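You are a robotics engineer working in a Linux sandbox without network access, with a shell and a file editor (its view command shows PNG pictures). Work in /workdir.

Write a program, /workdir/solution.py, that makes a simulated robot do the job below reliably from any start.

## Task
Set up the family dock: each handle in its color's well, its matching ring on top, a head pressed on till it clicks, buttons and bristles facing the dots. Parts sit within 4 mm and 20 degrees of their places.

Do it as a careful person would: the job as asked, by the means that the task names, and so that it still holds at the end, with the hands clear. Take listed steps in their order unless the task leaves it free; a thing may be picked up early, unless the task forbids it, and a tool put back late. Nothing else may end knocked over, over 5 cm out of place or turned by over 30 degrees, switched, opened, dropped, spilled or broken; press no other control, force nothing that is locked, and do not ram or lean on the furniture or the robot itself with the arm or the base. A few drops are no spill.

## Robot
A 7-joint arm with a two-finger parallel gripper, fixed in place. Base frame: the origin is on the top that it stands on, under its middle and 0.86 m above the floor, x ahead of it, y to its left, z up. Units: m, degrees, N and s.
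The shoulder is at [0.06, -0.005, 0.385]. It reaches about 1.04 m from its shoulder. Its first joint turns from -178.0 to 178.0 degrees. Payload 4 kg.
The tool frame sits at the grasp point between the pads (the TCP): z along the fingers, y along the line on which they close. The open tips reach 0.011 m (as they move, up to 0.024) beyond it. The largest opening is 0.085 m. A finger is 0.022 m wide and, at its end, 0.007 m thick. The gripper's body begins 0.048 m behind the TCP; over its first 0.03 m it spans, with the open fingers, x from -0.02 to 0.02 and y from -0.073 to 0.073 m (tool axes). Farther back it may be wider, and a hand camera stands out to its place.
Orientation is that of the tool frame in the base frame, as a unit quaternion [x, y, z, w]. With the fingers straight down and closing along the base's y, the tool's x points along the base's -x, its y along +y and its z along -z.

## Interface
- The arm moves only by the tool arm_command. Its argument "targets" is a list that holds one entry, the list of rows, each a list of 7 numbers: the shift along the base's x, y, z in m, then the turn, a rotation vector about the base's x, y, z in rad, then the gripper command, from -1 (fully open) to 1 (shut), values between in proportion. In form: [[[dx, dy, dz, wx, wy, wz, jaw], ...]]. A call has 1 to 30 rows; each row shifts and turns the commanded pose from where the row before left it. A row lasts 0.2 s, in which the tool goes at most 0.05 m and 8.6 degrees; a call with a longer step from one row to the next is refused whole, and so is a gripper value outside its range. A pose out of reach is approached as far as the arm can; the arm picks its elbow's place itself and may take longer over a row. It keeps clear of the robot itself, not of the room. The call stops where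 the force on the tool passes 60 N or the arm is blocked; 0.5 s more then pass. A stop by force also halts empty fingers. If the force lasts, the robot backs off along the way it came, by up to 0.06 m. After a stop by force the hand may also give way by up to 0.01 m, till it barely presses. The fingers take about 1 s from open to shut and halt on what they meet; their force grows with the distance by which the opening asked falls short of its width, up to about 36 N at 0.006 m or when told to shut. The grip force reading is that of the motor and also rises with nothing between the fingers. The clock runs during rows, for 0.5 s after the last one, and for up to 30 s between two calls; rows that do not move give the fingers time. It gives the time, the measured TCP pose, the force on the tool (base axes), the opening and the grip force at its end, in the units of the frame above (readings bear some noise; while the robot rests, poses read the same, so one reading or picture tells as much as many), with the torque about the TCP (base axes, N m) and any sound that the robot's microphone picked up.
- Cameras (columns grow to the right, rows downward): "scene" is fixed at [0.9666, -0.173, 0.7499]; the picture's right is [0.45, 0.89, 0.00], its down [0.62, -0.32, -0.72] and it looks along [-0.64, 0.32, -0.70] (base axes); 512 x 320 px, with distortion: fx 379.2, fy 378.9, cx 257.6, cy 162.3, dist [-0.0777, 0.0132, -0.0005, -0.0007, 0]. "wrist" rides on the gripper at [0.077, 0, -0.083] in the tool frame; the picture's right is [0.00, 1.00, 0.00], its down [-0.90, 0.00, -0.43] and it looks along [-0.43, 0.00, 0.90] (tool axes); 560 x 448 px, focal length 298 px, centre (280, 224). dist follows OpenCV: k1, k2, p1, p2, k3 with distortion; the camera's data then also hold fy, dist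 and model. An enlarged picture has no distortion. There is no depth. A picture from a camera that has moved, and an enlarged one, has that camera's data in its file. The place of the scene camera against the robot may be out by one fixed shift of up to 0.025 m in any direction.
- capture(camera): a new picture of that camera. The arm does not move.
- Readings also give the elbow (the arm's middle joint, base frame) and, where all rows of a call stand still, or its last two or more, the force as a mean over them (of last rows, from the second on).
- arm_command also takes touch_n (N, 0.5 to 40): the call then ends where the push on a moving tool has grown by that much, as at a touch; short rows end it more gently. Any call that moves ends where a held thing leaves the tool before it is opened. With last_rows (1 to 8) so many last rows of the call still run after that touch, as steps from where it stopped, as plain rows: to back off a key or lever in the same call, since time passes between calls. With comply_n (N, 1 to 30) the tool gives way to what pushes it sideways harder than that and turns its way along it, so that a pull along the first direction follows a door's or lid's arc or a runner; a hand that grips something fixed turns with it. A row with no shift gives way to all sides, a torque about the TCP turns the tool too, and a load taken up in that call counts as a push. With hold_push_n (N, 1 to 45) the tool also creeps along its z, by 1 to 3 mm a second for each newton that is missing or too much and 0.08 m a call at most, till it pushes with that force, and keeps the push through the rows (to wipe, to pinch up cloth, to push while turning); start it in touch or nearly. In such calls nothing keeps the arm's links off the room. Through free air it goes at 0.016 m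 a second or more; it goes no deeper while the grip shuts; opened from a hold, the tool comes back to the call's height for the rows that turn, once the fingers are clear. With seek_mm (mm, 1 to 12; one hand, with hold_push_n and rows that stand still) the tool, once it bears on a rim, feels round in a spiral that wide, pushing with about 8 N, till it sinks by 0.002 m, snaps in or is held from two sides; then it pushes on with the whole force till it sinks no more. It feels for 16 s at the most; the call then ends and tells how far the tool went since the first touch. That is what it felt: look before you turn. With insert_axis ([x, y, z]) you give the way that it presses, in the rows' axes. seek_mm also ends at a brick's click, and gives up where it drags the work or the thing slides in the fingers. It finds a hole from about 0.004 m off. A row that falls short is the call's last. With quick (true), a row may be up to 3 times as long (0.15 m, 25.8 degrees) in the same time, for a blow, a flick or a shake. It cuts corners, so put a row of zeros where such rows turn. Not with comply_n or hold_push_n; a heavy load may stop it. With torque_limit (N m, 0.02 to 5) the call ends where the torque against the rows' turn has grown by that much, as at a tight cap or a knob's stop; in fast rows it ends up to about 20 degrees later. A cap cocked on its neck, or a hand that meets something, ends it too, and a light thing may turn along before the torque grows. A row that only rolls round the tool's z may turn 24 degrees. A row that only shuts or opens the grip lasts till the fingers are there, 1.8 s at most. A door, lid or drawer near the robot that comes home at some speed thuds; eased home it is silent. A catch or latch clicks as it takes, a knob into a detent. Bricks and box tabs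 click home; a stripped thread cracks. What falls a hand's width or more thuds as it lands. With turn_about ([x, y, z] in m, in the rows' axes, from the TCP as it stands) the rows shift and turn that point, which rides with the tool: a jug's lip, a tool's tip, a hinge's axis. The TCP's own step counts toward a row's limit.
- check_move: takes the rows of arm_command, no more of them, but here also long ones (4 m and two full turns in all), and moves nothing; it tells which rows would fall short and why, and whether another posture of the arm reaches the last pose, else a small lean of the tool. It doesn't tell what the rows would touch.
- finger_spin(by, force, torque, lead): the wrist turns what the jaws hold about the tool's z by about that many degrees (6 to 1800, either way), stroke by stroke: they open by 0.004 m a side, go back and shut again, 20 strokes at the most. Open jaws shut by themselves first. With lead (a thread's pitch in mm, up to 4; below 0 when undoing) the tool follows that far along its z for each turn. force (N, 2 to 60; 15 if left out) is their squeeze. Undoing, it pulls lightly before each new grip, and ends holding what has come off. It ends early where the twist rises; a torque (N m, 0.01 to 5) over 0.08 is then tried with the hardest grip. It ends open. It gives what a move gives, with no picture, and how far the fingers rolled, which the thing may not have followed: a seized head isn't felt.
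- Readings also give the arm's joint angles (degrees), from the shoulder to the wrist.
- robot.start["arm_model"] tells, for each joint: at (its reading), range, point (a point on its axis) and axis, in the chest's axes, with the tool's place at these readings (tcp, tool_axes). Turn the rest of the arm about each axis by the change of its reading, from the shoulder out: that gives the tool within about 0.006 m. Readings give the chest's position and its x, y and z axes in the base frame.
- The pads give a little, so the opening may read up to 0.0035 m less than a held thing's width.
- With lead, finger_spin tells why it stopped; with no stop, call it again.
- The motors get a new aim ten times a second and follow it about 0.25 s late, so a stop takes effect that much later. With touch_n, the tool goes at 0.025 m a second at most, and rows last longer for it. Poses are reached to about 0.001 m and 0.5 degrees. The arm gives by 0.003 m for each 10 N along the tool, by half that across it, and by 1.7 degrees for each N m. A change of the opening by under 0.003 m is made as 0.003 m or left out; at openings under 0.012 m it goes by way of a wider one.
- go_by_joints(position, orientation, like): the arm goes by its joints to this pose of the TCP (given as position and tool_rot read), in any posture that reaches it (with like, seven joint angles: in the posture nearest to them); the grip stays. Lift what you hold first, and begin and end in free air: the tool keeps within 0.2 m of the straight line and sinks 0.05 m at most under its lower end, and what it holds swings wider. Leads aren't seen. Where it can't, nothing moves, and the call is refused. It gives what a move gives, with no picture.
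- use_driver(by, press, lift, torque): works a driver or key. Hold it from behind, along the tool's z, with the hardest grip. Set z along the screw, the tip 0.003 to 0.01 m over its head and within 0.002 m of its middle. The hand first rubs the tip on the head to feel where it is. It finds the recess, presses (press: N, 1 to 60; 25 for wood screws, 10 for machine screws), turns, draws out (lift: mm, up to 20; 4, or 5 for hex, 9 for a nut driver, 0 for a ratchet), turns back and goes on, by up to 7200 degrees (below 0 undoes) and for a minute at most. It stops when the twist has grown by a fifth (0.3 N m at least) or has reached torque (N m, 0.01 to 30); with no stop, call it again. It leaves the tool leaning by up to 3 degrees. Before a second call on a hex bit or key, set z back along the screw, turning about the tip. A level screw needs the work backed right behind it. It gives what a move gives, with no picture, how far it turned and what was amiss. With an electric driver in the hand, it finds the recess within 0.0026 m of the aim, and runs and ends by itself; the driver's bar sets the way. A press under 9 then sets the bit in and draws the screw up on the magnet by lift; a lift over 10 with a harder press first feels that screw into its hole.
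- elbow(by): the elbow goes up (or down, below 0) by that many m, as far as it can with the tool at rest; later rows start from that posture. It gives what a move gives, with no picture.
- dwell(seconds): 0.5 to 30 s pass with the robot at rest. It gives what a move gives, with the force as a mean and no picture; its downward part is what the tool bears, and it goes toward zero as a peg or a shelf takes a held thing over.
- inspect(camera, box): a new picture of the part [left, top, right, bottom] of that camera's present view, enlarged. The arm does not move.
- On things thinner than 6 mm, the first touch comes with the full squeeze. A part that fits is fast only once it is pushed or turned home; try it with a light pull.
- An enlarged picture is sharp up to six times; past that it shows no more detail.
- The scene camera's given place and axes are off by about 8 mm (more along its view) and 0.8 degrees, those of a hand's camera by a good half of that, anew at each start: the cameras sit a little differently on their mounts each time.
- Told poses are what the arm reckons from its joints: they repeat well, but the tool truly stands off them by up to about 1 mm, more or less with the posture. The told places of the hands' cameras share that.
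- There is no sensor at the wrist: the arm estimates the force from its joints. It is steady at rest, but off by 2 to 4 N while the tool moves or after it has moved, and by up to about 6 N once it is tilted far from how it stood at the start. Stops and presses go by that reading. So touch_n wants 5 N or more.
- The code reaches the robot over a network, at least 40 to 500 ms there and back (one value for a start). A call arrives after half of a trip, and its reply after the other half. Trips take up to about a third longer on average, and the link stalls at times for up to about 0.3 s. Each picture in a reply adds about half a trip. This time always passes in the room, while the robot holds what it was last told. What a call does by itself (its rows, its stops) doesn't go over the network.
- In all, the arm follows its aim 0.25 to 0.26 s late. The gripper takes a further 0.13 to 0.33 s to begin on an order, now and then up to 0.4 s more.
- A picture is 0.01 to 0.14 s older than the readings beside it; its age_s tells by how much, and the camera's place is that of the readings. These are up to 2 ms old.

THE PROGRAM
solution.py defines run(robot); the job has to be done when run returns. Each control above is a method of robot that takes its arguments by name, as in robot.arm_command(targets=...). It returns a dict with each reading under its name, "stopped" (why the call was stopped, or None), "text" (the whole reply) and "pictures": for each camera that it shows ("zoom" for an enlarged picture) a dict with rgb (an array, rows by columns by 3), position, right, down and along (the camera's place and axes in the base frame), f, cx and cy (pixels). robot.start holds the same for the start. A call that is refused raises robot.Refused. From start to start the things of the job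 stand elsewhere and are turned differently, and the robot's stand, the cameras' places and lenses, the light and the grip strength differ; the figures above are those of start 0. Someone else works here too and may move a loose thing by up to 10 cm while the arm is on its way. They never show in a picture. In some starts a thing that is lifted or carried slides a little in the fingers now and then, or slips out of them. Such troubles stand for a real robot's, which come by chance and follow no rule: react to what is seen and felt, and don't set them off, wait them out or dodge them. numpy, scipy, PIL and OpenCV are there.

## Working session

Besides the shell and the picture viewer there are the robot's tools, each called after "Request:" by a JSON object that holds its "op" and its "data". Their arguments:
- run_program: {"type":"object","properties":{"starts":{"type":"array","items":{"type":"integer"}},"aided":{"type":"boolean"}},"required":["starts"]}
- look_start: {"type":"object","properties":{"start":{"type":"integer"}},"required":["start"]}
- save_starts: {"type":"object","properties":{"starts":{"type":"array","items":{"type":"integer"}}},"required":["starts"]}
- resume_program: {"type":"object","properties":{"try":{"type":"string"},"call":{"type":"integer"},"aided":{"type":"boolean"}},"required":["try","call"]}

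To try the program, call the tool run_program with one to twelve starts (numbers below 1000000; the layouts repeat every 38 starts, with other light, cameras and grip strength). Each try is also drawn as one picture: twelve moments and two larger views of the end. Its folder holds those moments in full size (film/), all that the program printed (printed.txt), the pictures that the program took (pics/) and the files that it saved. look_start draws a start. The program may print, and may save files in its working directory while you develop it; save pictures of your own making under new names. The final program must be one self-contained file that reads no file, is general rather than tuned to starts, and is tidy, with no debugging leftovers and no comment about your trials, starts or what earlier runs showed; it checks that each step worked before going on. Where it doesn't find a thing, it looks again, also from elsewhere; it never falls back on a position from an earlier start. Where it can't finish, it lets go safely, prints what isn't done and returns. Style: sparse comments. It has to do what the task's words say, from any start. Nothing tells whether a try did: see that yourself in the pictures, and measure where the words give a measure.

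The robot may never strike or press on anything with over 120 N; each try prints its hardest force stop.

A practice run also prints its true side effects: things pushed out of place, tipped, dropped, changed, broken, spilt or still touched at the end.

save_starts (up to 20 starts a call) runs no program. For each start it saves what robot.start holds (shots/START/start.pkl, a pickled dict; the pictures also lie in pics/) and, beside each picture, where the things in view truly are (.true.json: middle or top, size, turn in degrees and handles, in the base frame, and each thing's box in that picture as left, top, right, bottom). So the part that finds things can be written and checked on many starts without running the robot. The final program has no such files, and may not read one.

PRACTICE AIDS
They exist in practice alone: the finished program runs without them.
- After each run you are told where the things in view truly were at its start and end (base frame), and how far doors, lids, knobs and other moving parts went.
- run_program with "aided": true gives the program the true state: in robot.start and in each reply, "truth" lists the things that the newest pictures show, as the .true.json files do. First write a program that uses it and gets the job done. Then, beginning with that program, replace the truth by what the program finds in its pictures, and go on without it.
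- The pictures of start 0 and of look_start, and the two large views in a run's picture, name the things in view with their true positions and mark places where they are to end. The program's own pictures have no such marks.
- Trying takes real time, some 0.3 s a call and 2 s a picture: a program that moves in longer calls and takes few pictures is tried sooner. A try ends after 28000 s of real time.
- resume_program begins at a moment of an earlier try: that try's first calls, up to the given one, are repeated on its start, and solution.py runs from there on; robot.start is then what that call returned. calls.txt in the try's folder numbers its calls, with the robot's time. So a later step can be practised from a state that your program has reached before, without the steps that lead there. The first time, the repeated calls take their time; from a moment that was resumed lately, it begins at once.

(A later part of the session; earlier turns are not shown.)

```bash
cd /workdir; cat src/c_eye.py
```

```text
# ---------------------------------------------------------------- pictures

HUES = {'pink': (303, 366), 'blue': (194, 232), 'green': (85, 155), 'purple': (250, 299)}
LEAST_CHROMA = {'pink': 0.12, 'blue': 0.3, 'green': 0.2, 'purple': 0.16}


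def ramp(x, middle, width):
    return np.clip((x - middle) / width + 0.5, 0, 1)


def sample(image, pixels):
    flat = pixels.reshape(-1, 2).astype(np.float32)
    flat = np.pad(flat, ((0, -len(flat) % 1024), (0, 0))).reshape(-1, 1024, 2)
    values = cv2.remap(image, flat, None, cv2.INTER_LINEAR, borderMode=cv2.BORDER_REPLICATE)
    return values.reshape(-1, *image.shape[2:])[:pixels.size // 2].reshape(pixels.shape[:-1] + image.shape[2:])


def blocked(points, eye, boxes):
    """Whether a box lies between each of the points and the eye."""
    way = (eye - points)[..., None, None, :]
    t = (boxes - points[..., None, None, :]) / np.where(np.abs(way) < 1e-9, 1e-9, way)
    enter, leave = t.min(-2).max(-1), t.max(-2).min(-1)
    return ((enter < leave) & (leave > 0) & (enter < 1)).any(-1)


class View:
    """A picture with its camera. `fix` is the camera's true pose against its told one."""

    def __init__(self, picture, fix=Pose([0, 0, 0]), mount=None, opening=None):
        axes = np.c_[picture['right'], picture['down'], picture['along']]
        self.told = Pose(1e3 * np.array(picture['position']), Rotation.from_matrix(axes).as_matrix())
        self.fix, self.opening = fix, opening
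        self.tool = mount and self.told @ mount.inv()
        self.rgb = np.asarray(picture['rgb'], np.float32) / 255
        self.size = np.array(self.rgb.shape[1::-1])
        self.f, self.middle = picture['f'], np.array([picture['cx'], picture['cy']])
        self.k1, self.k2 = (list(picture.get('dist', ())) + [0, 0])[:2]
        self.layers = {}

    @property
    def pose(self):
        return self.told @ self.fix

    def project(self, points):
        local = self.pose.inv() @ points
        flat = local[..., :2] / np.maximum(local[..., 2:], 1)
        if self.k1:
            square = np.minimum((flat ** 2).sum(-1, keepdims=True), 1.5)
            flat = flat * (1 + self.k1 * square + self.k2 * square ** 2)
        return flat * self.f + self.middle - 0.5

    def cast(self, pixels, height):
        """Where the pixels' rays come down to the height."""
        flat = (np.asarray(pixels) + 0.5 - self.middle) / self.f
        rays = np.concatenate([flat, np.ones_like(flat[..., :1])], -1) @ self.pose.R.T
        return self.pose.p + rays * (height - self.pose.p[2]) / np.minimum(rays[..., 2:], -0.05)

    def grain(self, point):
        """The size of a pixel at the point."""
        return max((self.pose.inv() @ point)[2], 20) / self.f

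    def apart(self, a, b):
        """How far two points lie apart across the line of sight."""
        return np.linalg.norm(self.project(a) - self.project(b)) * self.grain(b)

    def layer(self, name):
        """The picture as one quantity: the likeness to a colour, darkness, warmth, chroma or plain tones."""
        if name not in self.layers:
            rgb = cv2.GaussianBlur(self.rgb, (0, 0), 0.8)
            high, low = rgb.max(2), rgb.min(2)
            chroma = (high - low) / (high + 0.06)
            if name in HUES:
                start, end = HUES[name]
                start = start - (name == 'blue') * 14 * ramp(high, 0.95, 0.08)  # glare turns blue into cyan
                off = np.abs(wrap(cv2.cvtColor(rgb, cv2.COLOR_RGB2HSV)[..., 0] - (start + end) / 2))
                least = LEAST_CHROMA[name] * (1 - 0.55 * ramp(high, 0.9, 0.2))
                image = ramp(-off, (start - end) / 2, 12) * ramp(chroma, least, 0.7 * least)
            else:
                image = {'white': 2.5 * (0.4 * low - chroma), 'dark': -np.log(high + 0.05), 'tones': rgb,
                         'chroma': rgb - rgb.mean(2, keepdims=True),
                         'warm': (rgb[..., :2].min(2) - rgb[..., 2]) / (high + 0.06)}[name]
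            self.layers[name] = image.astype(np.float32)
        return self.layers[name]

    def read(self, name, points):
        return sample(self.layer(name), self.project(points))

    def falls(self, name, points, across, depth):
        return self.read(name, points - depth * across) - self.read(name, points + depth * across)

    def sees(self, points):
        """Which of the points are in the picture and not behind the fingers."""
        pixels = self.project(points)
        seen = ((pixels > 2) & (pixels < self.size - 3)).all(-1)
        if self.tool:
            local = self.tool.inv()
            seen &= ~blocked(local @ points, local @ self.pose.p, finger_boxes(self.opening) + [[-0.7] * 3, [0.7] * 3])
        return seen


class Eye:
    """The camera on the wrist."""

    def __init__(self, robot, arm):
        self.robot, self.arm = robot, arm
        self.finder = View(robot.start['pictures']['wrist'])
        self.mount = arm.pose.inv() @ self.finder.told
        self.fix = self.finder.fix

    def glance(self):
        return View(self.robot.capture(camera='wrist')['pictures']['wrist'], self.fix, self.mount, self.arm.width)

    def zoom(self, points, margin):
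        finder = self.finder
        finder.told, finder.fix = self.arm.pose @ self.mount, self.fix
        pixels = np.clip(finder.project(points), 0, finder.size)
        pad = margin / min(map(finder.grain, points))
        low, high = pixels.min(0) - pad, pixels.max(0) + pad
        half = finder.size / 2 * np.clip(((high - low) / finder.size).max(), 1 / 6, 0.98)
        middle = np.clip((low + high) / 2, half, finder.size - half)
        reply = self.robot.inspect(camera='wrist', box=[round(v) for v in (*(middle - half), *(middle + half))])
        return View(reply['pictures']['zoom'], self.fix, self.mount, self.arm.width)

    def vantage(self, target, R, distance):
        """The tool's pose from which the camera looks at the target."""
        return Pose(target - R @ (self.mount @ (distance * Z)), R)


# ---------------------------------------------------------------- fitting outlines

BRISTLES = np.array([[(-6.3, -13, 50), (6.3, 3.5, 76)]])


def around(angles):
    return np.stack([np.cos(angles), np.sin(angles), 0 * angles], -1)


def inside(part, points):
    radius = np.hypot(points[..., 0], points[..., 1])
    return (radius < part.radius_at(points[..., 2]) - 0.1) & (radius >= part.profile[0, 1])


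def outline(part, pose, view):
    """The part's visible edges: points, outward directions, which are silhouette, and the share in view."""
    profile, eye = part.profile, pose.inv() @ view.pose.p
    normals = unit(np.diff(profile, axis=0)) * [1, -1]
    edges = []
    for i, (height, radius) in enumerate(profile[:-1]):
        before, after, (next_height, next_radius) = normals[i - 1], normals[i], profile[i + 1]
        if radius > 0:
            out = around(np.linspace(0, 2 * np.pi, int(16 + 5 * radius), endpoint=False))
            points = out * radius + height * Z
            faces = [out * n[0] + n[1] * Z for n in (before, after)]
            facing = [((eye - points) * face).sum(1) > 0 for face in faces]
            across = unit(np.cross(np.cross(Z, out), eye - points))
            across *= np.sign((across * (faces[0] + faces[1])).sum(1, keepdims=True))
            rim = facing[0] != facing[1]
            keep = rim | (facing[0] & (before @ after < 0.5))
            edges.append((points[keep], across[keep], rim[keep]))
        if next_height > height:
            t = np.linspace(0, 1, int((next_height - height) / 2) + 3)[1:-1]
            heights, radii = height + t * (next_height - height), radius + t * (next_radius - radius)
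            cosine = (radii - after[1] / after[0] * (eye[2] - heights)) / (np.hypot(*eye[:2]) + 1e-9)
            keep = np.abs(cosine) < 0.95
            for side in (-1, 1):
                out = around(np.arctan2(eye[1], eye[0]) + side * np.arccos(cosine[keep]))
                edges.append((out * radii[keep, None] + heights[keep, None] * Z, out * after[0] + after[1] * Z,
                              np.ones(keep.sum(), bool)))
    points, across, rim = (np.concatenate(column) for column in zip(*edges))
    sight = points[:, None] + unit(eye - points)[:, None] * np.geomspace(0.5, 150, 45)[:, None]
    keep = ~inside(part, sight).any(1) & (points[:, 2] >= part.shown[0]) & (points[:, 2] <= part.shown[1])
    if part.kind == 'head':
        keep &= ~blocked(points, eye, BRISTLES)
    if part.kind == 'handle' and pose.axis[2] > 0.9:
        keep &= (pose @ points)[:, 2] > DOCK_TOP + 4
    whole = keep.sum()
    keep &= view.sees(pose @ points)
    return pose @ points[keep], across[keep] @ pose.R.T, rim[keep], keep.sum() / max(whole, 1)


def find_edges(view, layer, points, across, reach):
    """How far along `across` the picture's edges lie from the points, and how strong they are."""
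    step = max(view.grain(points.mean(0)) / 2, reach / 20)
    offsets = step * np.arange(-int(reach / step) - 3, int(reach / step) + 4)
    values = view.read(layer, points[:, None] + across[:, None] * offsets[:, None])
    fall = values[:, :-4] - values[:, 4:]
    fall = np.linalg.norm(fall, axis=2) if fall.ndim == 3 else np.clip(fall, 0, None)
    offsets, rows = offsets[2:-2], np.arange(len(points))
    peak = np.zeros_like(fall)
    peak[:, 1:-1] = fall[:, 1:-1] * (fall[:, 1:-1] >= np.maximum(fall[:, :-2], fall[:, 2:]))
    best = np.clip((np.sqrt(peak) / (1 + (offsets / reach) ** 2)).argmax(1), 1, len(offsets) - 2)
    a, b, c = fall[rows, best - 1], fall[rows, best], fall[rows, best + 1]
    return offsets[best] + step * np.clip((a - c) / (2 * (a - 2 * b + c) - 1e-9), -1, 1), peak[rows, best]


def robust_solve(rows, offsets, weights, noise, prior, slack):
    """The small motion that explains the offsets; prior and slack are its expected value and spread."""
    step = np.zeros(rows.shape[1])
    for scale in (8, 4, 2, 1.5, 1.5):
        w = weights / (1 + ((offsets - rows @ step) / (scale * noise)) ** 2) / noise ** 2
        step = np.linalg.solve(rows.T @ (rows * w[:, None]) + np.diag(slack ** -2.0),
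                               rows.T @ (w * offsets) + prior * slack ** -2.0)
    return step


def motion_rows(points, across, frame):
    """How the points move along `across` with a shift and a turn of the frame."""
    return np.c_[across @ frame.R, np.radians(np.cross(points - frame.p, across) @ frame.R)]


def moved(pose, frame, step):
    return frame @ Pose(step[:3], turn(step[3:6], 1)) @ frame.inv() @ pose


def shifts_within(span, step, ways=(X, Y)):
    steps = step * np.arange(-round(span / step), round(span / step) + 1)
    return np.array(list(itertools.product(steps, repeat=len(ways)))) @ ways


def aligned(part, pose, view, span, ways=(X, Y)):
    """The pose, shifted along the ways till its outline lies on the picture's edges, as (score, pose)."""
    score, finest = 0.0, max(0.3, view.grain(pose.p))
    while span > 1.6 * finest:
        step = max(finest, span / (9 if len(ways) > 1 else 40))
        points, across, rim, _ = outline(part, pose, view)
        few, shifts = slice(None, None, len(points) // 90 + 1), shifts_within(span, step, ways)
        points, across, rim = points[few] + shifts[:, None], across[few], rim[few]
        if rim.sum() < 8:
            break
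        tint = np.clip(view.falls(part.colour, points[:, rim], across[rim], 1.2 * step), -0.5, 0.7)
        edge = np.minimum(np.linalg.norm(view.falls('tones', points, across, 0.8 * step), axis=2), 0.25)
        scores = 0.5 * tint.mean(1) + 2.5 * edge.mean(1)
        score, pose = scores.max(), pose + shifts[scores.argmax()]
        span = 1.6 * step
    return score, pose


def tinted(part, pose, view, spots):
    """How well the spots show the part's colour; glare and a handle's white collar don't count against it."""
    if part.colour == 'white':
        return ramp(view.read('white', spots), -0.6, 0.4).mean()
    spots = spots[(pose.inv() @ spots)[:, 2] < 117]
    if not len(spots):
        return 0.0
    own, clear = view.read(part.colour, spots), view.read('tones', spots).max(1) < 0.97
    if max(view.read(colour, spots) @ clear for colour in HUES) > own @ clear + 2:
        return 0.0
    telling = clear | (own > 0.5)
    return own @ telling / (telling.sum() + 2)


def fit(part, start, view, slack, reach=0, frame=None):
    """Fits the part's outline to the picture; gives the pose and the share of the outline that matches."""
    pose, frame = start, frame or Pose(start @ (part.length / 2 * Z))
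    grain = view.grain(frame.p)
    fine, noise = max(0.5, 1.5 * grain), max(0.06, 0.35 * grain)
    stages = [(part.colour, span) for span in (reach, reach / 2, reach / 4) if span > fine]
    for layer, span in stages + [('tones', 2 * fine), ('tones', fine)]:
        points, across, rim, share = outline(part, pose, view)
        if rim.sum() < 8:
            return start, 0.0
        if layer != 'tones':
            points, across, rim = points[rim], across[rim], rim[rim]
        offsets, strength = find_edges(view, layer, points, across, span)
        weights = ramp(strength, *((0.06, 0.08) if layer == 'tones' else (0.2, 0.3))) * 40 / len(points)
        back = frame.inv() @ start @ pose.inv() @ frame
        rows = np.c_[motion_rows(points, across, frame), rim]
        step = robust_solve(rows, offsets, weights, max(noise, span / 8),
                            np.r_[back.p, rotvec(back.R), 0], np.r_[slack, 0.3 * grain])
        pose = moved(pose, frame, step)
    sharp = ramp(strength, 0.05, 0.04) * ramp(-np.abs(offsets - rows @ step), -0.6 * fine, 0.4 * fine)
    tint = tinted(part, pose, view, points[rim] - 2 * fine * across[rim])
    return pose, sharp.mean() * min(1.0, 1.6 * tint) * min(1.0, 3 * share)


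# ---------------------------------------------------------------- the dock

MARKS = [(well, RIM_RADIUS) for well in WELLS] + [(dot, DOT_RADIUS) for dot in DOTS]


def spot_dock(view, middle, span, cell=2.0):
    """The board's rough pose from four dark wells in a row with coloured dots before them, or None."""
    grid = np.mgrid[-span:span:cell, -span:span:cell].transpose(2, 1, 0) + middle[:2]
    points = np.dstack([grid, np.full(grid.shape[:2], DOCK_TOP)])
    pixels = view.project(points)
    shown = ((pixels > 0) & (pixels < view.size - 1)).all(-1)
    dark = sample(view.layer('dark'), pixels)
    beside = np.max([np.roll(cv2.blur(dark, (3, 3)), np.rint(out[:2] * 21 / cell).astype(int), (0, 1))
                     for out in around(np.arange(8) * np.pi / 4)], 0)
    wells = cv2.GaussianBlur(np.clip(cv2.blur(dark, (7, 7)) - beside, -0.3, 1.0) * shown, (0, 0), 1.0)
    dots = cv2.blur(sum(sample(view.layer(colour), pixels) for colour in HUES), (5, 5))
    seeds = np.argwhere(wells > max(0.1, np.quantile(wells, 0.998)))[:, ::-1]
    board, best = None, 0.12
    for yaw in np.arange(0, 360 if len(seeds) else 0, 1.5):
        R = turn(Z, yaw)
        w, d = (sample(image, seeds[:, None] + ((spots - WELLS[1]) @ R.T)[:, :2] / cell)
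                for image, spots in ((wells, WELLS), (dots, DOTS)))
        scores = (0.6 * w.min(1) + 0.4 * w.mean(1)) * (0.3 + d.mean(1))
        if scores.max() > best:
            x, y = seeds[scores.argmax()]
            board, best = Pose(points[y, x] - R @ WELLS[1], R), scores.max()
    return board


def circle(centre, radius, view):
    out = around(np.linspace(0, 2 * np.pi, int(3 * radius), endpoint=False))
    points = centre + radius * out
    across = unit(np.cross(np.cross(Z, out), view.pose.p - points))
    return points, across * np.sign((across * out).sum(1, keepdims=True))


def fit_dock(views, board, slack, spans):
    """Fits the board's pose and the camera's fix to the dock's marks; also gives the share that matches."""
    height, fix = board.p[2], views[0].fix
    for span in spans:
        rows, offsets, weights = [], [], []
        dock = Pose(board @ WELLS.mean(0))
        marks = MARKS if span < 5 else [(well, BORE_RADIUS) for well in WELLS]
        for view, (centre, radius) in itertools.product(views, marks):
            points, across = circle(board @ centre, radius, view)
            if span < 5:
                found, strength = find_edges(view, 'chroma', points, across, span)
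                weight = ramp(strength, 0.04, 0.04)
            else:
                shifts = shifts_within(span, 1)
                scores = np.clip(view.falls('dark', points + shifts[:, None], across, 1.5), -0.5, 0.7).mean(1)
                found, weight = across @ shifts[scores.argmax()], ramp(scores.max(), 0.4, 0.2)
            rows.append(np.c_[motion_rows(points, across, dock), -motion_rows(points, across, view.pose)])
            offsets.append(found)
            weights.append(weight * view.sees(points) * 4 / len(points))
        rows, offsets, weights = map(np.concatenate, (rows, offsets, weights))
        prior = (height - board.p[2]) * np.eye(12)[2]
        step = robust_solve(rows, offsets, weights, min(span, 6) / 6, prior, slack)
        board, fix = moved(board, dock, step), fix @ Pose(step[6:9], turn(step[9:], 1))
        for view in views:
            view.fix = fix
    return board, fix, weights @ (np.abs(offsets - rows @ step) < 0.35) / (weights.sum() + 1)


def track_dock(view, board):
    """The board's pose after it may have crept a little, or None."""
    points, across = map(np.concatenate, zip(*(circle(board @ centre, radius, view) for centre, radius in MARKS)))
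    seen, shifts = view.sees(points), shifts_within(12, 0.75)
    if seen.sum() < 30:
        return None
    edges = np.linalg.norm(view.falls('chroma', points[seen] + shifts[:, None], across[seen], 0.8), axis=2)
    board = board + shifts[np.minimum(edges, 0.08).mean(1).argmax()]
    board, _, share = fit_dock([view], board, np.r_[3, 3, [1e-3] * 3, 0.5, [1e-3] * 6], (1.5, 1, 0.8))
    return board if share > 0.55 else None


def well_colours(views, board):
    spots = board @ (DOTS[:, None] + 4 * around(np.arange(6.0)))
    votes = [sum((view.read(colour, spots) * view.sees(spots)).sum(1) for view in views) for colour in HUES]
    return [list(HUES)[i] for i in linear_sum_assignment(np.transpose(votes), maximize=True)[1]]


# ---------------------------------------------------------------- finding the parts

ATTITUDES = [np.eye(3)] + [turn(Z, a) @ turn(X, tilt) for tilt, step in ((30, 30), (58, 20), (88, 15))
                           for a in range(0, 360, step)]


def level_under(board, points, supports):
    local = (board.inv() @ points)[..., None, :2]
    over = (np.abs(local - supports[:, :2]) < supports[:, 2:4]).all(-1)
    return board.p[2] + (over * supports[:, 5]).max(-1)


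def resting(part, R, pixels, height, view, board):
    """The feet of parts that rest in attitude R, their axes at that height being seen at the pixels."""
    supports = FIXTURES[1:2 if part.kind == 'handle' and R[2, 2] > 0.99 else 4]
    rise = height * R[2, 2] - part.lowest(Pose([0, 0, 0], R))
    level = level_under(board, view.cast(pixels, board.p[2] + BOARD_TOP + rise) - height * R[:, 2], supports)
    return view.cast(pixels, (level + rise)[..., None]) - height * R[:, 2]


def ridge_scores(part, view, feet, axis):
    """How well a band of the part's colour and shape runs from each of the feet along the axis."""
    handle = part.kind == 'handle'
    heights = np.linspace(112, 35 if axis[2] > 0.99 else 5, 9) if handle else np.linspace(3, 48, 9)
    radii = part.radius_at(heights)[:, None]
    sight = unit(view.pose.p - feet)
    side = unit(np.cross(axis, sight))
    spine = feet[:, None] + heights[:, None] * axis
    core = np.minimum(*(view.read(part.colour, spine + s * 0.6 * radii * side[:, None]) for s in (-1, 1)))
    flanks = np.array([spine + s * (radii + 3.5) * side[:, None] for s in (-1, 1)])
    flank = view.read(part.colour, flanks).mean(0)
    past = np.cross(sight, side) * (radii[0] * np.abs(sight @ axis) + 3.5)[:, None]
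    end = core[:, 0] - view.read(part.colour, feet + 118 * axis + past if handle else feet - past)
    score = 0.75 * np.clip(core - flank, -0.3, 0.8).mean(1) + 0.25 * np.clip(end, -0.3, 0.8)
    if handle:
        return score
    tufts = feet[:, None] + 63 * axis + np.arange(-9, 10, 3)[:, None] * side[:, None]
    wood = ramp(view.read('warm', flanks), 0.08, 0.08).mean((0, 2))
    return score * (0.6 + 0.4 * wood) + 0.25 * view.read('blue', tufts).max(1) - 0.15


def lone_specks(view, size):
    """Small pale spots with bare wood all round, which is how a standing head's bristles show on the top."""
    warm = cv2.blur(np.maximum(view.layer('warm'), -0.05), (size // 3 + 1,) * 2)
    ring = np.rint(1.5 * size * around(np.arange(24) * np.pi / 12)[:, :2]).astype(int) + 2 * size
    padded = np.pad(warm, 2 * size, mode='edge')
    beside = np.min([padded[y:y + warm.shape[0], x:x + warm.shape[1]] for x, y in ring], 0)
    return 2 * (beside - warm) * ramp(-view.layer('dark'), -1, 0.3)


def peaks(part, image, size, height, view, board):
    """Upright poses with that height at the image's peaks, as (score, pose)."""
    rows, columns = np.nonzero((image > 0.08) & (image >= cv2.dilate(image, np.ones((size, size)))))
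    feet = resting(part, board.R, np.c_[columns, rows], height, view, board) if len(rows) else []
    return [(score, Pose(foot, board.R)) for score, foot in zip(image[rows, columns], feet)]


def sightings(part, view, board):
    """Poses at which the picture may show such a part, as (score, pose), the likeliest first."""
    size = 2 * int(part.radius / view.grain(view.cast(view.size / 2, board.p[2] + 30))) + 3
    near, far = (cv2.blur(view.layer(part.colour), (k, k)) for k in (round(0.8 * size), 2 * size))
    blobs = near - (2 if part.kind == 'ring' else 1) * (6 * far - near) / 5
    if part.kind == 'ring':
        found = peaks(part, blobs, size, 4, view, board)
    else:
        stride = max(1, round(size / 10))
        coarse = blobs[::stride, ::stride]
        order = np.argsort(-coarse, axis=None)[:min(2500, (coarse > 0.08).sum())]
        pixels = stride * np.column_stack(np.unravel_index(order, coarse.shape))[:, ::-1]
        found = []
        for R in board.R @ ATTITUDES if len(pixels) else ():
            feet = resting(part, R, pixels, 80 if part.kind == 'handle' else 9, view, board)
            scores = ridge_scores(part, view, feet, R[:, 2]) + (0.08 if R[2, 2] > 0.99 else -0.08 * (R[2, 2] > 0.2))
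            found += [(scores[i], Pose(feet[i], R)) for i in np.argsort(-scores)[:150] if scores[i] > 0.2]
    if part.kind == 'head':
        found += [(score + 0.5, pose) for score, pose in peaks(part, lone_specks(view, size), size, 64, view, board)]
    return sorted(found, key=lambda sighting: -sighting[0])


def distinct(found, apart, degrees=180):
    """Those of the ranked poses that differ from all before them."""
    kept = []
    for _, pose in found:
        if all(np.linalg.norm(pose.p - other.p) > apart or angle(pose.axis, other.axis) > degrees for other in kept):
            kept.append(pose)
            yield pose


def settle(part, guess, view, board):
    """Fits a part that rests on something; gives the pose and the quality of the fit."""
    half = part.length / 2 * Z
    pose = aligned(part, guess, view, 6 if part.kind == 'ring' else 14)[1]
    tilt = 3 if abs(guess.axis[2]) < 0.15 and part.kind != 'ring' else 15
    for slack, reach in [((0.5, 0.5, 0.5), 0)] if guess.axis[2] > 0.999 else [((tilt, tilt, 15), 5), ((tilt, tilt, 8), 2)]:
        pose, quality = fit(part, pose, view, np.r_[6, 6, 8, slack], reach)
    gaps = board.p[2] + LEVELS - part.lowest(pose)
    gap, middle = gaps[np.abs(gaps).argmin()], pose @ half
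    if abs(gap) < 0.02 * np.linalg.norm(view.pose.p - middle) or 0 < gaps[0] < 25:
        pose = pose + (view.cast(view.project(middle), middle[2] + gap) - middle)
        if angle(pose.axis, Z) < 3:
            level = Pose([*pose.p[:2], part.lowest(pose)], swing(pose.axis, Z) @ pose.R)
            return fit(part, level, view, np.r_[3, 3, [1e-3] * 4])
    return pose, quality


def identify(part, guess, view, board):
    """The pose of such a part near the guess in a close picture, and the quality of its fit."""
    half = part.length / 2 * Z
    found = [sighting for sighting in sightings(part, view, board)
             if view.apart(sighting[1] @ half, guess @ half) < 20 + part.length / 4]
    if part.kind == 'ring' and found:
        pixel = view.project(found[0][1] @ half)
        found = [aligned(part, Pose(resting(part, R, pixel, 4, view, board), R), view, 6) for R in board.R @ ATTITUDES]
        found.sort(key=lambda sighting: -sighting[0] - 0.1 * (sighting[1].axis[2] > 0.99))
    best = (None, 0.0)
    for start in [guess, *itertools.islice(distinct(found, 25, 20), 6)]:
        pose, quality = settle(part, start, view, board)
        quality -= 0.15 * (part.kind != 'ring' and 8 < angle(pose.axis, Z) < 76)
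        if quality > best[1] + 0.03:
            best = pose @ RING_FLIP if part.kind == 'ring' and pose.axis[2] < 0 else pose, quality
        if quality > 0.88:
            break
    return best


def shows_tufts(pose, view):
    """Whether a speck of blue lies where a head at the pose has its bristles."""
    spots = pose @ (63 * Z) + shifts_within(12, 1, view.pose.R.T[:2])
    return 0.01 < view.read('blue', spots).mean() < 0.3


def overlap(part, pose, others, view):
    """The share of the part's length that the view shows before or behind the other parts."""
    own, shared = view.project(np.linspace(*part.ends(pose), 8)), np.zeros(8, bool)
    for other in others:
        heights = np.linspace(0, other.length, 24)
        gaps = np.linalg.norm(own[:, None] - view.project(other.pose @ np.outer(heights, Z)), axis=2)
        shared |= (gaps * view.grain(other.centre) < np.maximum(other.radius_at(heights), 7) + 2).any(1)
    return shared.mean()


def upright_fit(part, guess, view):
    """Fits a part that stands where it is thought to, but maybe higher."""
    best = (guess, 0.0)
    for start in (guess, aligned(part, guess + 9 * Z, view, 9, [Z])[1]):
        pose, quality = fit(part, aligned(part, start, view, 2.5)[1], view, np.r_[1, 1, 1.5, 0.7, 0.7, 1e-3])
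        if quality > best[1] + 0.1:
            best = pose, quality
    return best


def in_hand(part, hold, view):
    """The held part's pose in the tool's frame, with any slide or twist that the picture shows."""
    tool, start = view.tool, view.tool @ hold
    shown, way, span, slack = {
        'handle': (part, start.axis, 36, (0.6, 0.4, 2, 0.4, 0.8, 0.4)),
        'ring': (part, tool.R[:, 0], 6, (2, 0.5, 2, 3, 8, 8)),
        'head': (part.section(0, 14, 'white'), start.axis, 10, (0.3, 0.3, 2, 0.3, 0.3, 0.3))}[part.kind]
    pose = aligned(shown, start, view, span, [way])[1]
    pose, quality = fit(shown, pose, view, np.array(slack), frame=tool + 15 * tool.axis)
    if quality < 0.3:
        pose = start
    faced = part.kind != 'ring' and facing(part, pose, view)
    return tool.inv() @ (faced if faced and degrees_apart(faced, pose) > 10 else pose)


def mark_of(kind):
    """Points and normals of the button or the blue tufts, their colour, and how far off it is plain again."""
    if kind == 'handle':
        points = [(x, -14.5, 82.3 + z) for x in range(-6, 7) for z in range(-6, 7) if np.hypot(x, z) < 6.1]
        return np.array(points), np.tile(-Y, (len(points), 1)), 'white', 18
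    heights = np.arange(61.3, 68)
    faces = [((x, -11.5, z), -Y) for x in range(-4, 5) for z in heights]
    faces += [((4.2 * s, y, z), s * X) for s in (-1, 1) for y in np.arange(-10.5, -3) for z in heights]
    return *map(np.array, zip(*faces)), 'blue', 8


def facing(part, pose, view):
    """The pose, turned about its axis to where the picture shows the part's face, or None."""
    points, normals, colour, apart = mark_of(part.kind)
    spins = np.arange(0, 360, 2)
    options = [pose @ Pose([0, 0, 0], turn(Z, spin)) for spin in spins]
    spots = np.array([option @ points for option in options])
    sight = unit(view.pose.p - spots.mean((0, 1)))
    area = np.clip([normals @ (sight @ option.R) for option in options], 0, None) * view.sees(spots)
    marked = view.read(colour, spots)
    plain = np.maximum(*(view.read(colour, spots + s * apart * pose.axis) for s in (-1, 1)))
    scores = (area * (np.tanh(5 * (marked - plain)) - 0.25)).sum(1)
    if scores.max() < 8:
        return None
    near = (np.abs(wrap(spins - spins[scores.argmax()])) <= 14) & (scores > 0)
    return options[np.where(near, (area * marked).sum(1) / (area.sum(1) + 1e-9), -np.inf).argmax()]
```

```bash
cd /workdir; cat src/d_plan.py
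```

```text
# ---------------------------------------------------------------- planning grasps

CLEARANCES = {'handle': (16.0, 8.0), 'ring': (10.0, 5.0), 'head': (15.0, 8.0)}
MARGINS, CRAMP_COSTS = (2.3, 3.5, 5.0, 7.0, 10.0), (np.inf, 32.0, 16.0, 8.0, 3.0)
MAP_LOW, MAP_SIZE = np.array([-600, -450]), np.array([1200, 750])

Grasp = collections.namedtuple('Grasp', 'cost tool opening width')
NO_GRASP = Grasp(np.inf, None, 0, 0)


def posts_of(part, board):
    """Upright posts that cover the part, as rows like those of FIXTURES."""
    pose = board.inv() @ part.pose
    if part.kind == 'ring':
        x, y, z = pose @ (4 * Z)
        return [(x, y, 0, 0, 11, z + (4 if part.tilt < 15 else 11), 2)]
    spots = ([(0, 0, h, 13.5) for h in range(10, 111, 10)] + [(0, 0, 125, 6), (0, 0, 140, 4)] if part.kind == 'handle'
             else [(0, 0, 8, 8), (0, 0, 22, 7), (0, 0, 36, 5), (0, -4.5, 56, 9), (0, -4.5, 68, 9)])
    return [(*(pose @ spot[:3])[:2], 0, 0, spot[3], (pose @ spot[:3])[2] + spot[3] * 0.8, 0) for spot in spots]


def raise_posts(maps, posts):
    """Enters the posts, grown by each of the margins, in the height maps."""
    for x, y, half_x, half_y, rounding, top, slack in posts:
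        extent = np.array([half_x, half_y]) + rounding + MARGINS[-1]
        low, high = (np.clip([x, y] + s * extent - MAP_LOW + (s > 0), 0, MAP_SIZE).astype(int) for s in (-1, 1))
        dx = np.maximum(np.abs(np.arange(low[0], high[0]) + MAP_LOW[0] - x) - half_x, 0)
        dy = np.maximum(np.abs(np.arange(low[1], high[1]) + MAP_LOW[1] - y) - half_y, 0)
        side = np.maximum(np.hypot(dx[:, None], dy) - rounding, 0)
        for heights, margin in zip(maps[:, low[0]:high[0], low[1]:high[1]], MARGINS):
            gap = max(margin - slack, 0.3)
            over = np.sqrt(np.maximum(gap ** 2 - side ** 2, 0)) if top > BOARD_TOP else min(gap, 1.2)
            np.maximum(heights, np.where(side < gap, top + over, 0), out=heights)
    return maps


@functools.cache
def fixture_maps():
    return raise_posts(np.zeros((len(MARGINS), *MAP_SIZE), np.float32), FIXTURES)


class Room:
    """Tells how near the hand comes to the fixtures and to the given parts."""

    def __init__(self, board, parts):
        self.to_board = board.inv()
        self.maps = raise_posts(fixture_maps().copy(), [post for part in parts for post in posts_of(part, board)])

    def cost(self, tool, opening, width):
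        """Grows as the room gets tight or the arm strained; infinite where the hand can't be."""
        points = tool @ hand_points(opening, width)
        local = self.to_board @ points
        i, j = np.clip(np.rint(local[:, :2] - MAP_LOW).astype(int), 0, MAP_SIZE - 1).T
        hits = (local[:, 2] < self.maps[:, i, j]).any(1)
        if hits[0] or any(((points > low) & (points < high)).all(1).any() for low, high in STAND):
            return np.inf
        return (CRAMP_COSTS[hits.argmax()] if hits.any() else 0.0) + strain(tool)


def holds_of(part, lean, flatwise):
    """Where the fingers may take the part: cost, height along it, depth past its axis, shift sideways, width."""
    if part.kind == 'ring':
        depths = (2.7, 1.7, 0.7, -0.3) if part.tilt < 15 else (7, 5, 3) if not flatwise else (0, -3, -5, -7)
        return [(1.5 * (depths[0] - d) + 0.7 * abs(s) + 25 * flatwise, 4, d, s, 8 if flatwise else 22)
                for d in depths for s in (0, -3, 3, -6, 6)]
    if part.tilt < 15:
        return [(0, 113, 24, 0, 24)] if part.kind == 'handle' else [(0, 10, 4, 0, 15)]
    heights, sinks = ((57, 72, 42, 87, 27), (10, 6)) if part.kind == 'handle' else ((30, 38, 20, 8), (5, 3.5))
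    return [(3 * i + 4 * j, height, (sink - 11 * np.sin(np.radians(lean))) / np.cos(np.radians(lean)), 0,
             round(2 * part.radius_at(height))) for i, height in enumerate(heights) for j, sink in enumerate(sinks)]


def grasps(part, board, like=None):
    """Ways to hold the part, the cheapest first; those turned much like the pose `like` come cheaper."""
    axis, upright, fallen = part.pose.axis, part.tilt < 15, part.fallen
    first = unit(np.cross(Z, axis)) if not upright else board.R[:, 0] if part.kind == 'ring' else part.pose.R[:, 0]
    first = unit(first - axis * (first @ axis))
    closings = [turn(axis, a) @ first for a in range(0, 360, 15)]
    if part.kind == 'ring' and part.tilt > 70:
        closings += [axis, -axis]
    if part.kind == 'ring' and upright:
        closings += [unit(y + cant * Z) for y in closings for cant in (-0.09, 0.09)]
    pitches = (0, 15, 30, 35, 40, 45, 52) if fallen else (0, 7.5, 15, 22, 30)
    found = []
    for y, pitch in itertools.product(closings, {s * pitch for pitch in pitches for s in (-1, 1)}):
        z = turn(y, pitch) @ unit(y * y[2] - Z)
        lean, R = angle(z, -Z), np.c_[np.cross(y, z), y, z]
        if lean > (53 if fallen else 36) or abs(y[2]) > (0.3 if fallen else 0.6):
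            continue
        cost = 0.1 * lean + 20 * abs(y[2]) if fallen else 0.3 * lean + 5 * (0.01 < abs(y @ axis) < 0.9)
        if upright and part.kind != 'ring':
            face = -part.pose.R[:, 1]
            if abs(face @ y) > (0.75 if part.kind == 'handle' else 0.52):  # else the links pinch the bristles
                continue
            cost += (2 if part.kind == 'handle' else 5) * (1 - face @ R[:, 0])
        turned = Pose(part.pose.p, R)
        cost += 6 * sum(degrees_apart(turned, failed) < 20 for failed in part.failed_grasps)
        if like and degrees_apart(turned, like) > 20:
            cost += 6
        for extra, height, depth, shift, width in holds_of(part, lean, abs(y @ axis) > 0.9):
            p = part.pose @ (height * Z) + z * (depth - tip_reach(width)) + R[:, 0] * shift
            found += [Grasp(cost + extra + 9 * i, Pose(p, R), width + clearance, width)
                      for i, clearance in enumerate(CLEARANCES[part.kind])]
    return sorted(found, key=lambda grasp: grasp.cost)


def top_up(part, hold):
    """The part's pose in the hand; a ring's top is the face that is towards the hand."""
    return hold @ RING_FLIP if part.kind == 'ring' and hold.axis[2] > 0 else hold


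def gripped(part, grasp, tool):
    """The part's pose in the hand once the pads have squared and centred it."""
    hold = tool.inv() @ part.pose
    if part.kind == 'ring':
        pivot = hold @ (4 * Z)
    else:
        pivot = hold.p + hold.axis * (hold.axis @ ((tip_reach(grasp.width) - 8) * Z - hold.p))
    along = hold.axis * (Y if abs(hold.axis[1]) > 0.7 else X + Z)
    return top_up(part, Pose(pivot * (X + Z), swing(hold.axis, along)) @ (hold + -pivot))


def seatings(part, seat, hold):
    """Tool poses that put the held part in its seat, as (cost, tool pose)."""
    hold = top_up(part, hold)
    lean = angle(hold.axis, -Z)
    if lean > (31 if part.kind == 'head' else 25):
        return []
    turns = [(0, a) for a in range(0, 360, 15)] if part.kind == 'ring' else [(0, 0), (8, -8), (8, 8)]
    tools = [(cost, seat @ Pose([0, 0, 0], turn(Z, a)) @ hold.inv()) for cost, a in turns]
    return [(0.3 * lean + cost + 1 - tool.R[:, 0] @ seat.R @ [0.7, -0.7, 0], tool) for cost, tool in tools]


def puttings(part, spots, board, hold):
    """Tool poses that set the held part upright on one of the spots, or else lay it along the board."""
    hold = top_up(part, hold)
    off, hinge = angle(hold.axis, -Z), unit(np.cross(hold.axis, -Z))
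    if part.kind == 'ring':
        ways = [(0, min(off, 38), gap) for gap in (0.5, 3, 6, 9)]
    else:
        ways = itertools.compress([(0, off, 0), (30, off - 90, 0.5)], [off < 62, off > 45])
    found = []
    for (extra, lean, gap), yaw in itertools.product(ways, range(0, 360, 30)):
        tool = Pose([0, 0, 0], board.R @ downward(yaw) @ turn(hinge, lean))
        pose = tool @ hold
        if extra and abs(pose.axis @ board.R[:, 1]) > 0.3:
            continue
        under = np.r_[(pose @ (part.length / 2 * Z))[:2], part.lowest(pose) - gap]
        cost = extra + 0.1 * abs(lean) + gap + (1 - pose.R[:, 1] @ board.R[:, 1]) * part.faced
        found += [(cost + 2 * i, tool + (spot - under)) for i, spot in enumerate(spots)]
    return found


def best_of(options, room, grasp):
    """The cheapest of the (cost, tool pose) options with the room counted in."""
    best = (np.inf, None)
    for cost, tool in sorted(options, key=lambda option: option[0]):
        if cost >= best[0]:
            break
        cost += room.cost(tool, grasp.opening, grasp.width)
        if cost < best[0] and strain(tool + 45 * Z) < np.inf:
            best = (cost, tool)
    return best


def plan_grasp(part, board, here, there, endings, like=None):
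    """The best grasp in the room `here` that allows one of endings(hold) in the room `there`."""
    best, known = NO_GRASP, {}
    for grasp in grasps(part, board, like):
        if grasp.cost >= best.cost:
            break
        cost = grasp.cost + here.cost(*grasp[1:])
        if cost >= best.cost or strain(grasp.tool + 30 * Z) == np.inf:
            continue
        hold = grasp.tool.inv() @ part.pose
        key = tuple(np.round([*hold.p, *(50 * hold.axis), *(50 * hold.R[:, 1] * (part.kind != 'ring'))]))
        if key not in known:
            known[key] = best_of(endings(hold), there, grasp)[0]
        if cost + known[key] < best.cost:
            best = grasp._replace(cost=cost + known[key])
    return best
```

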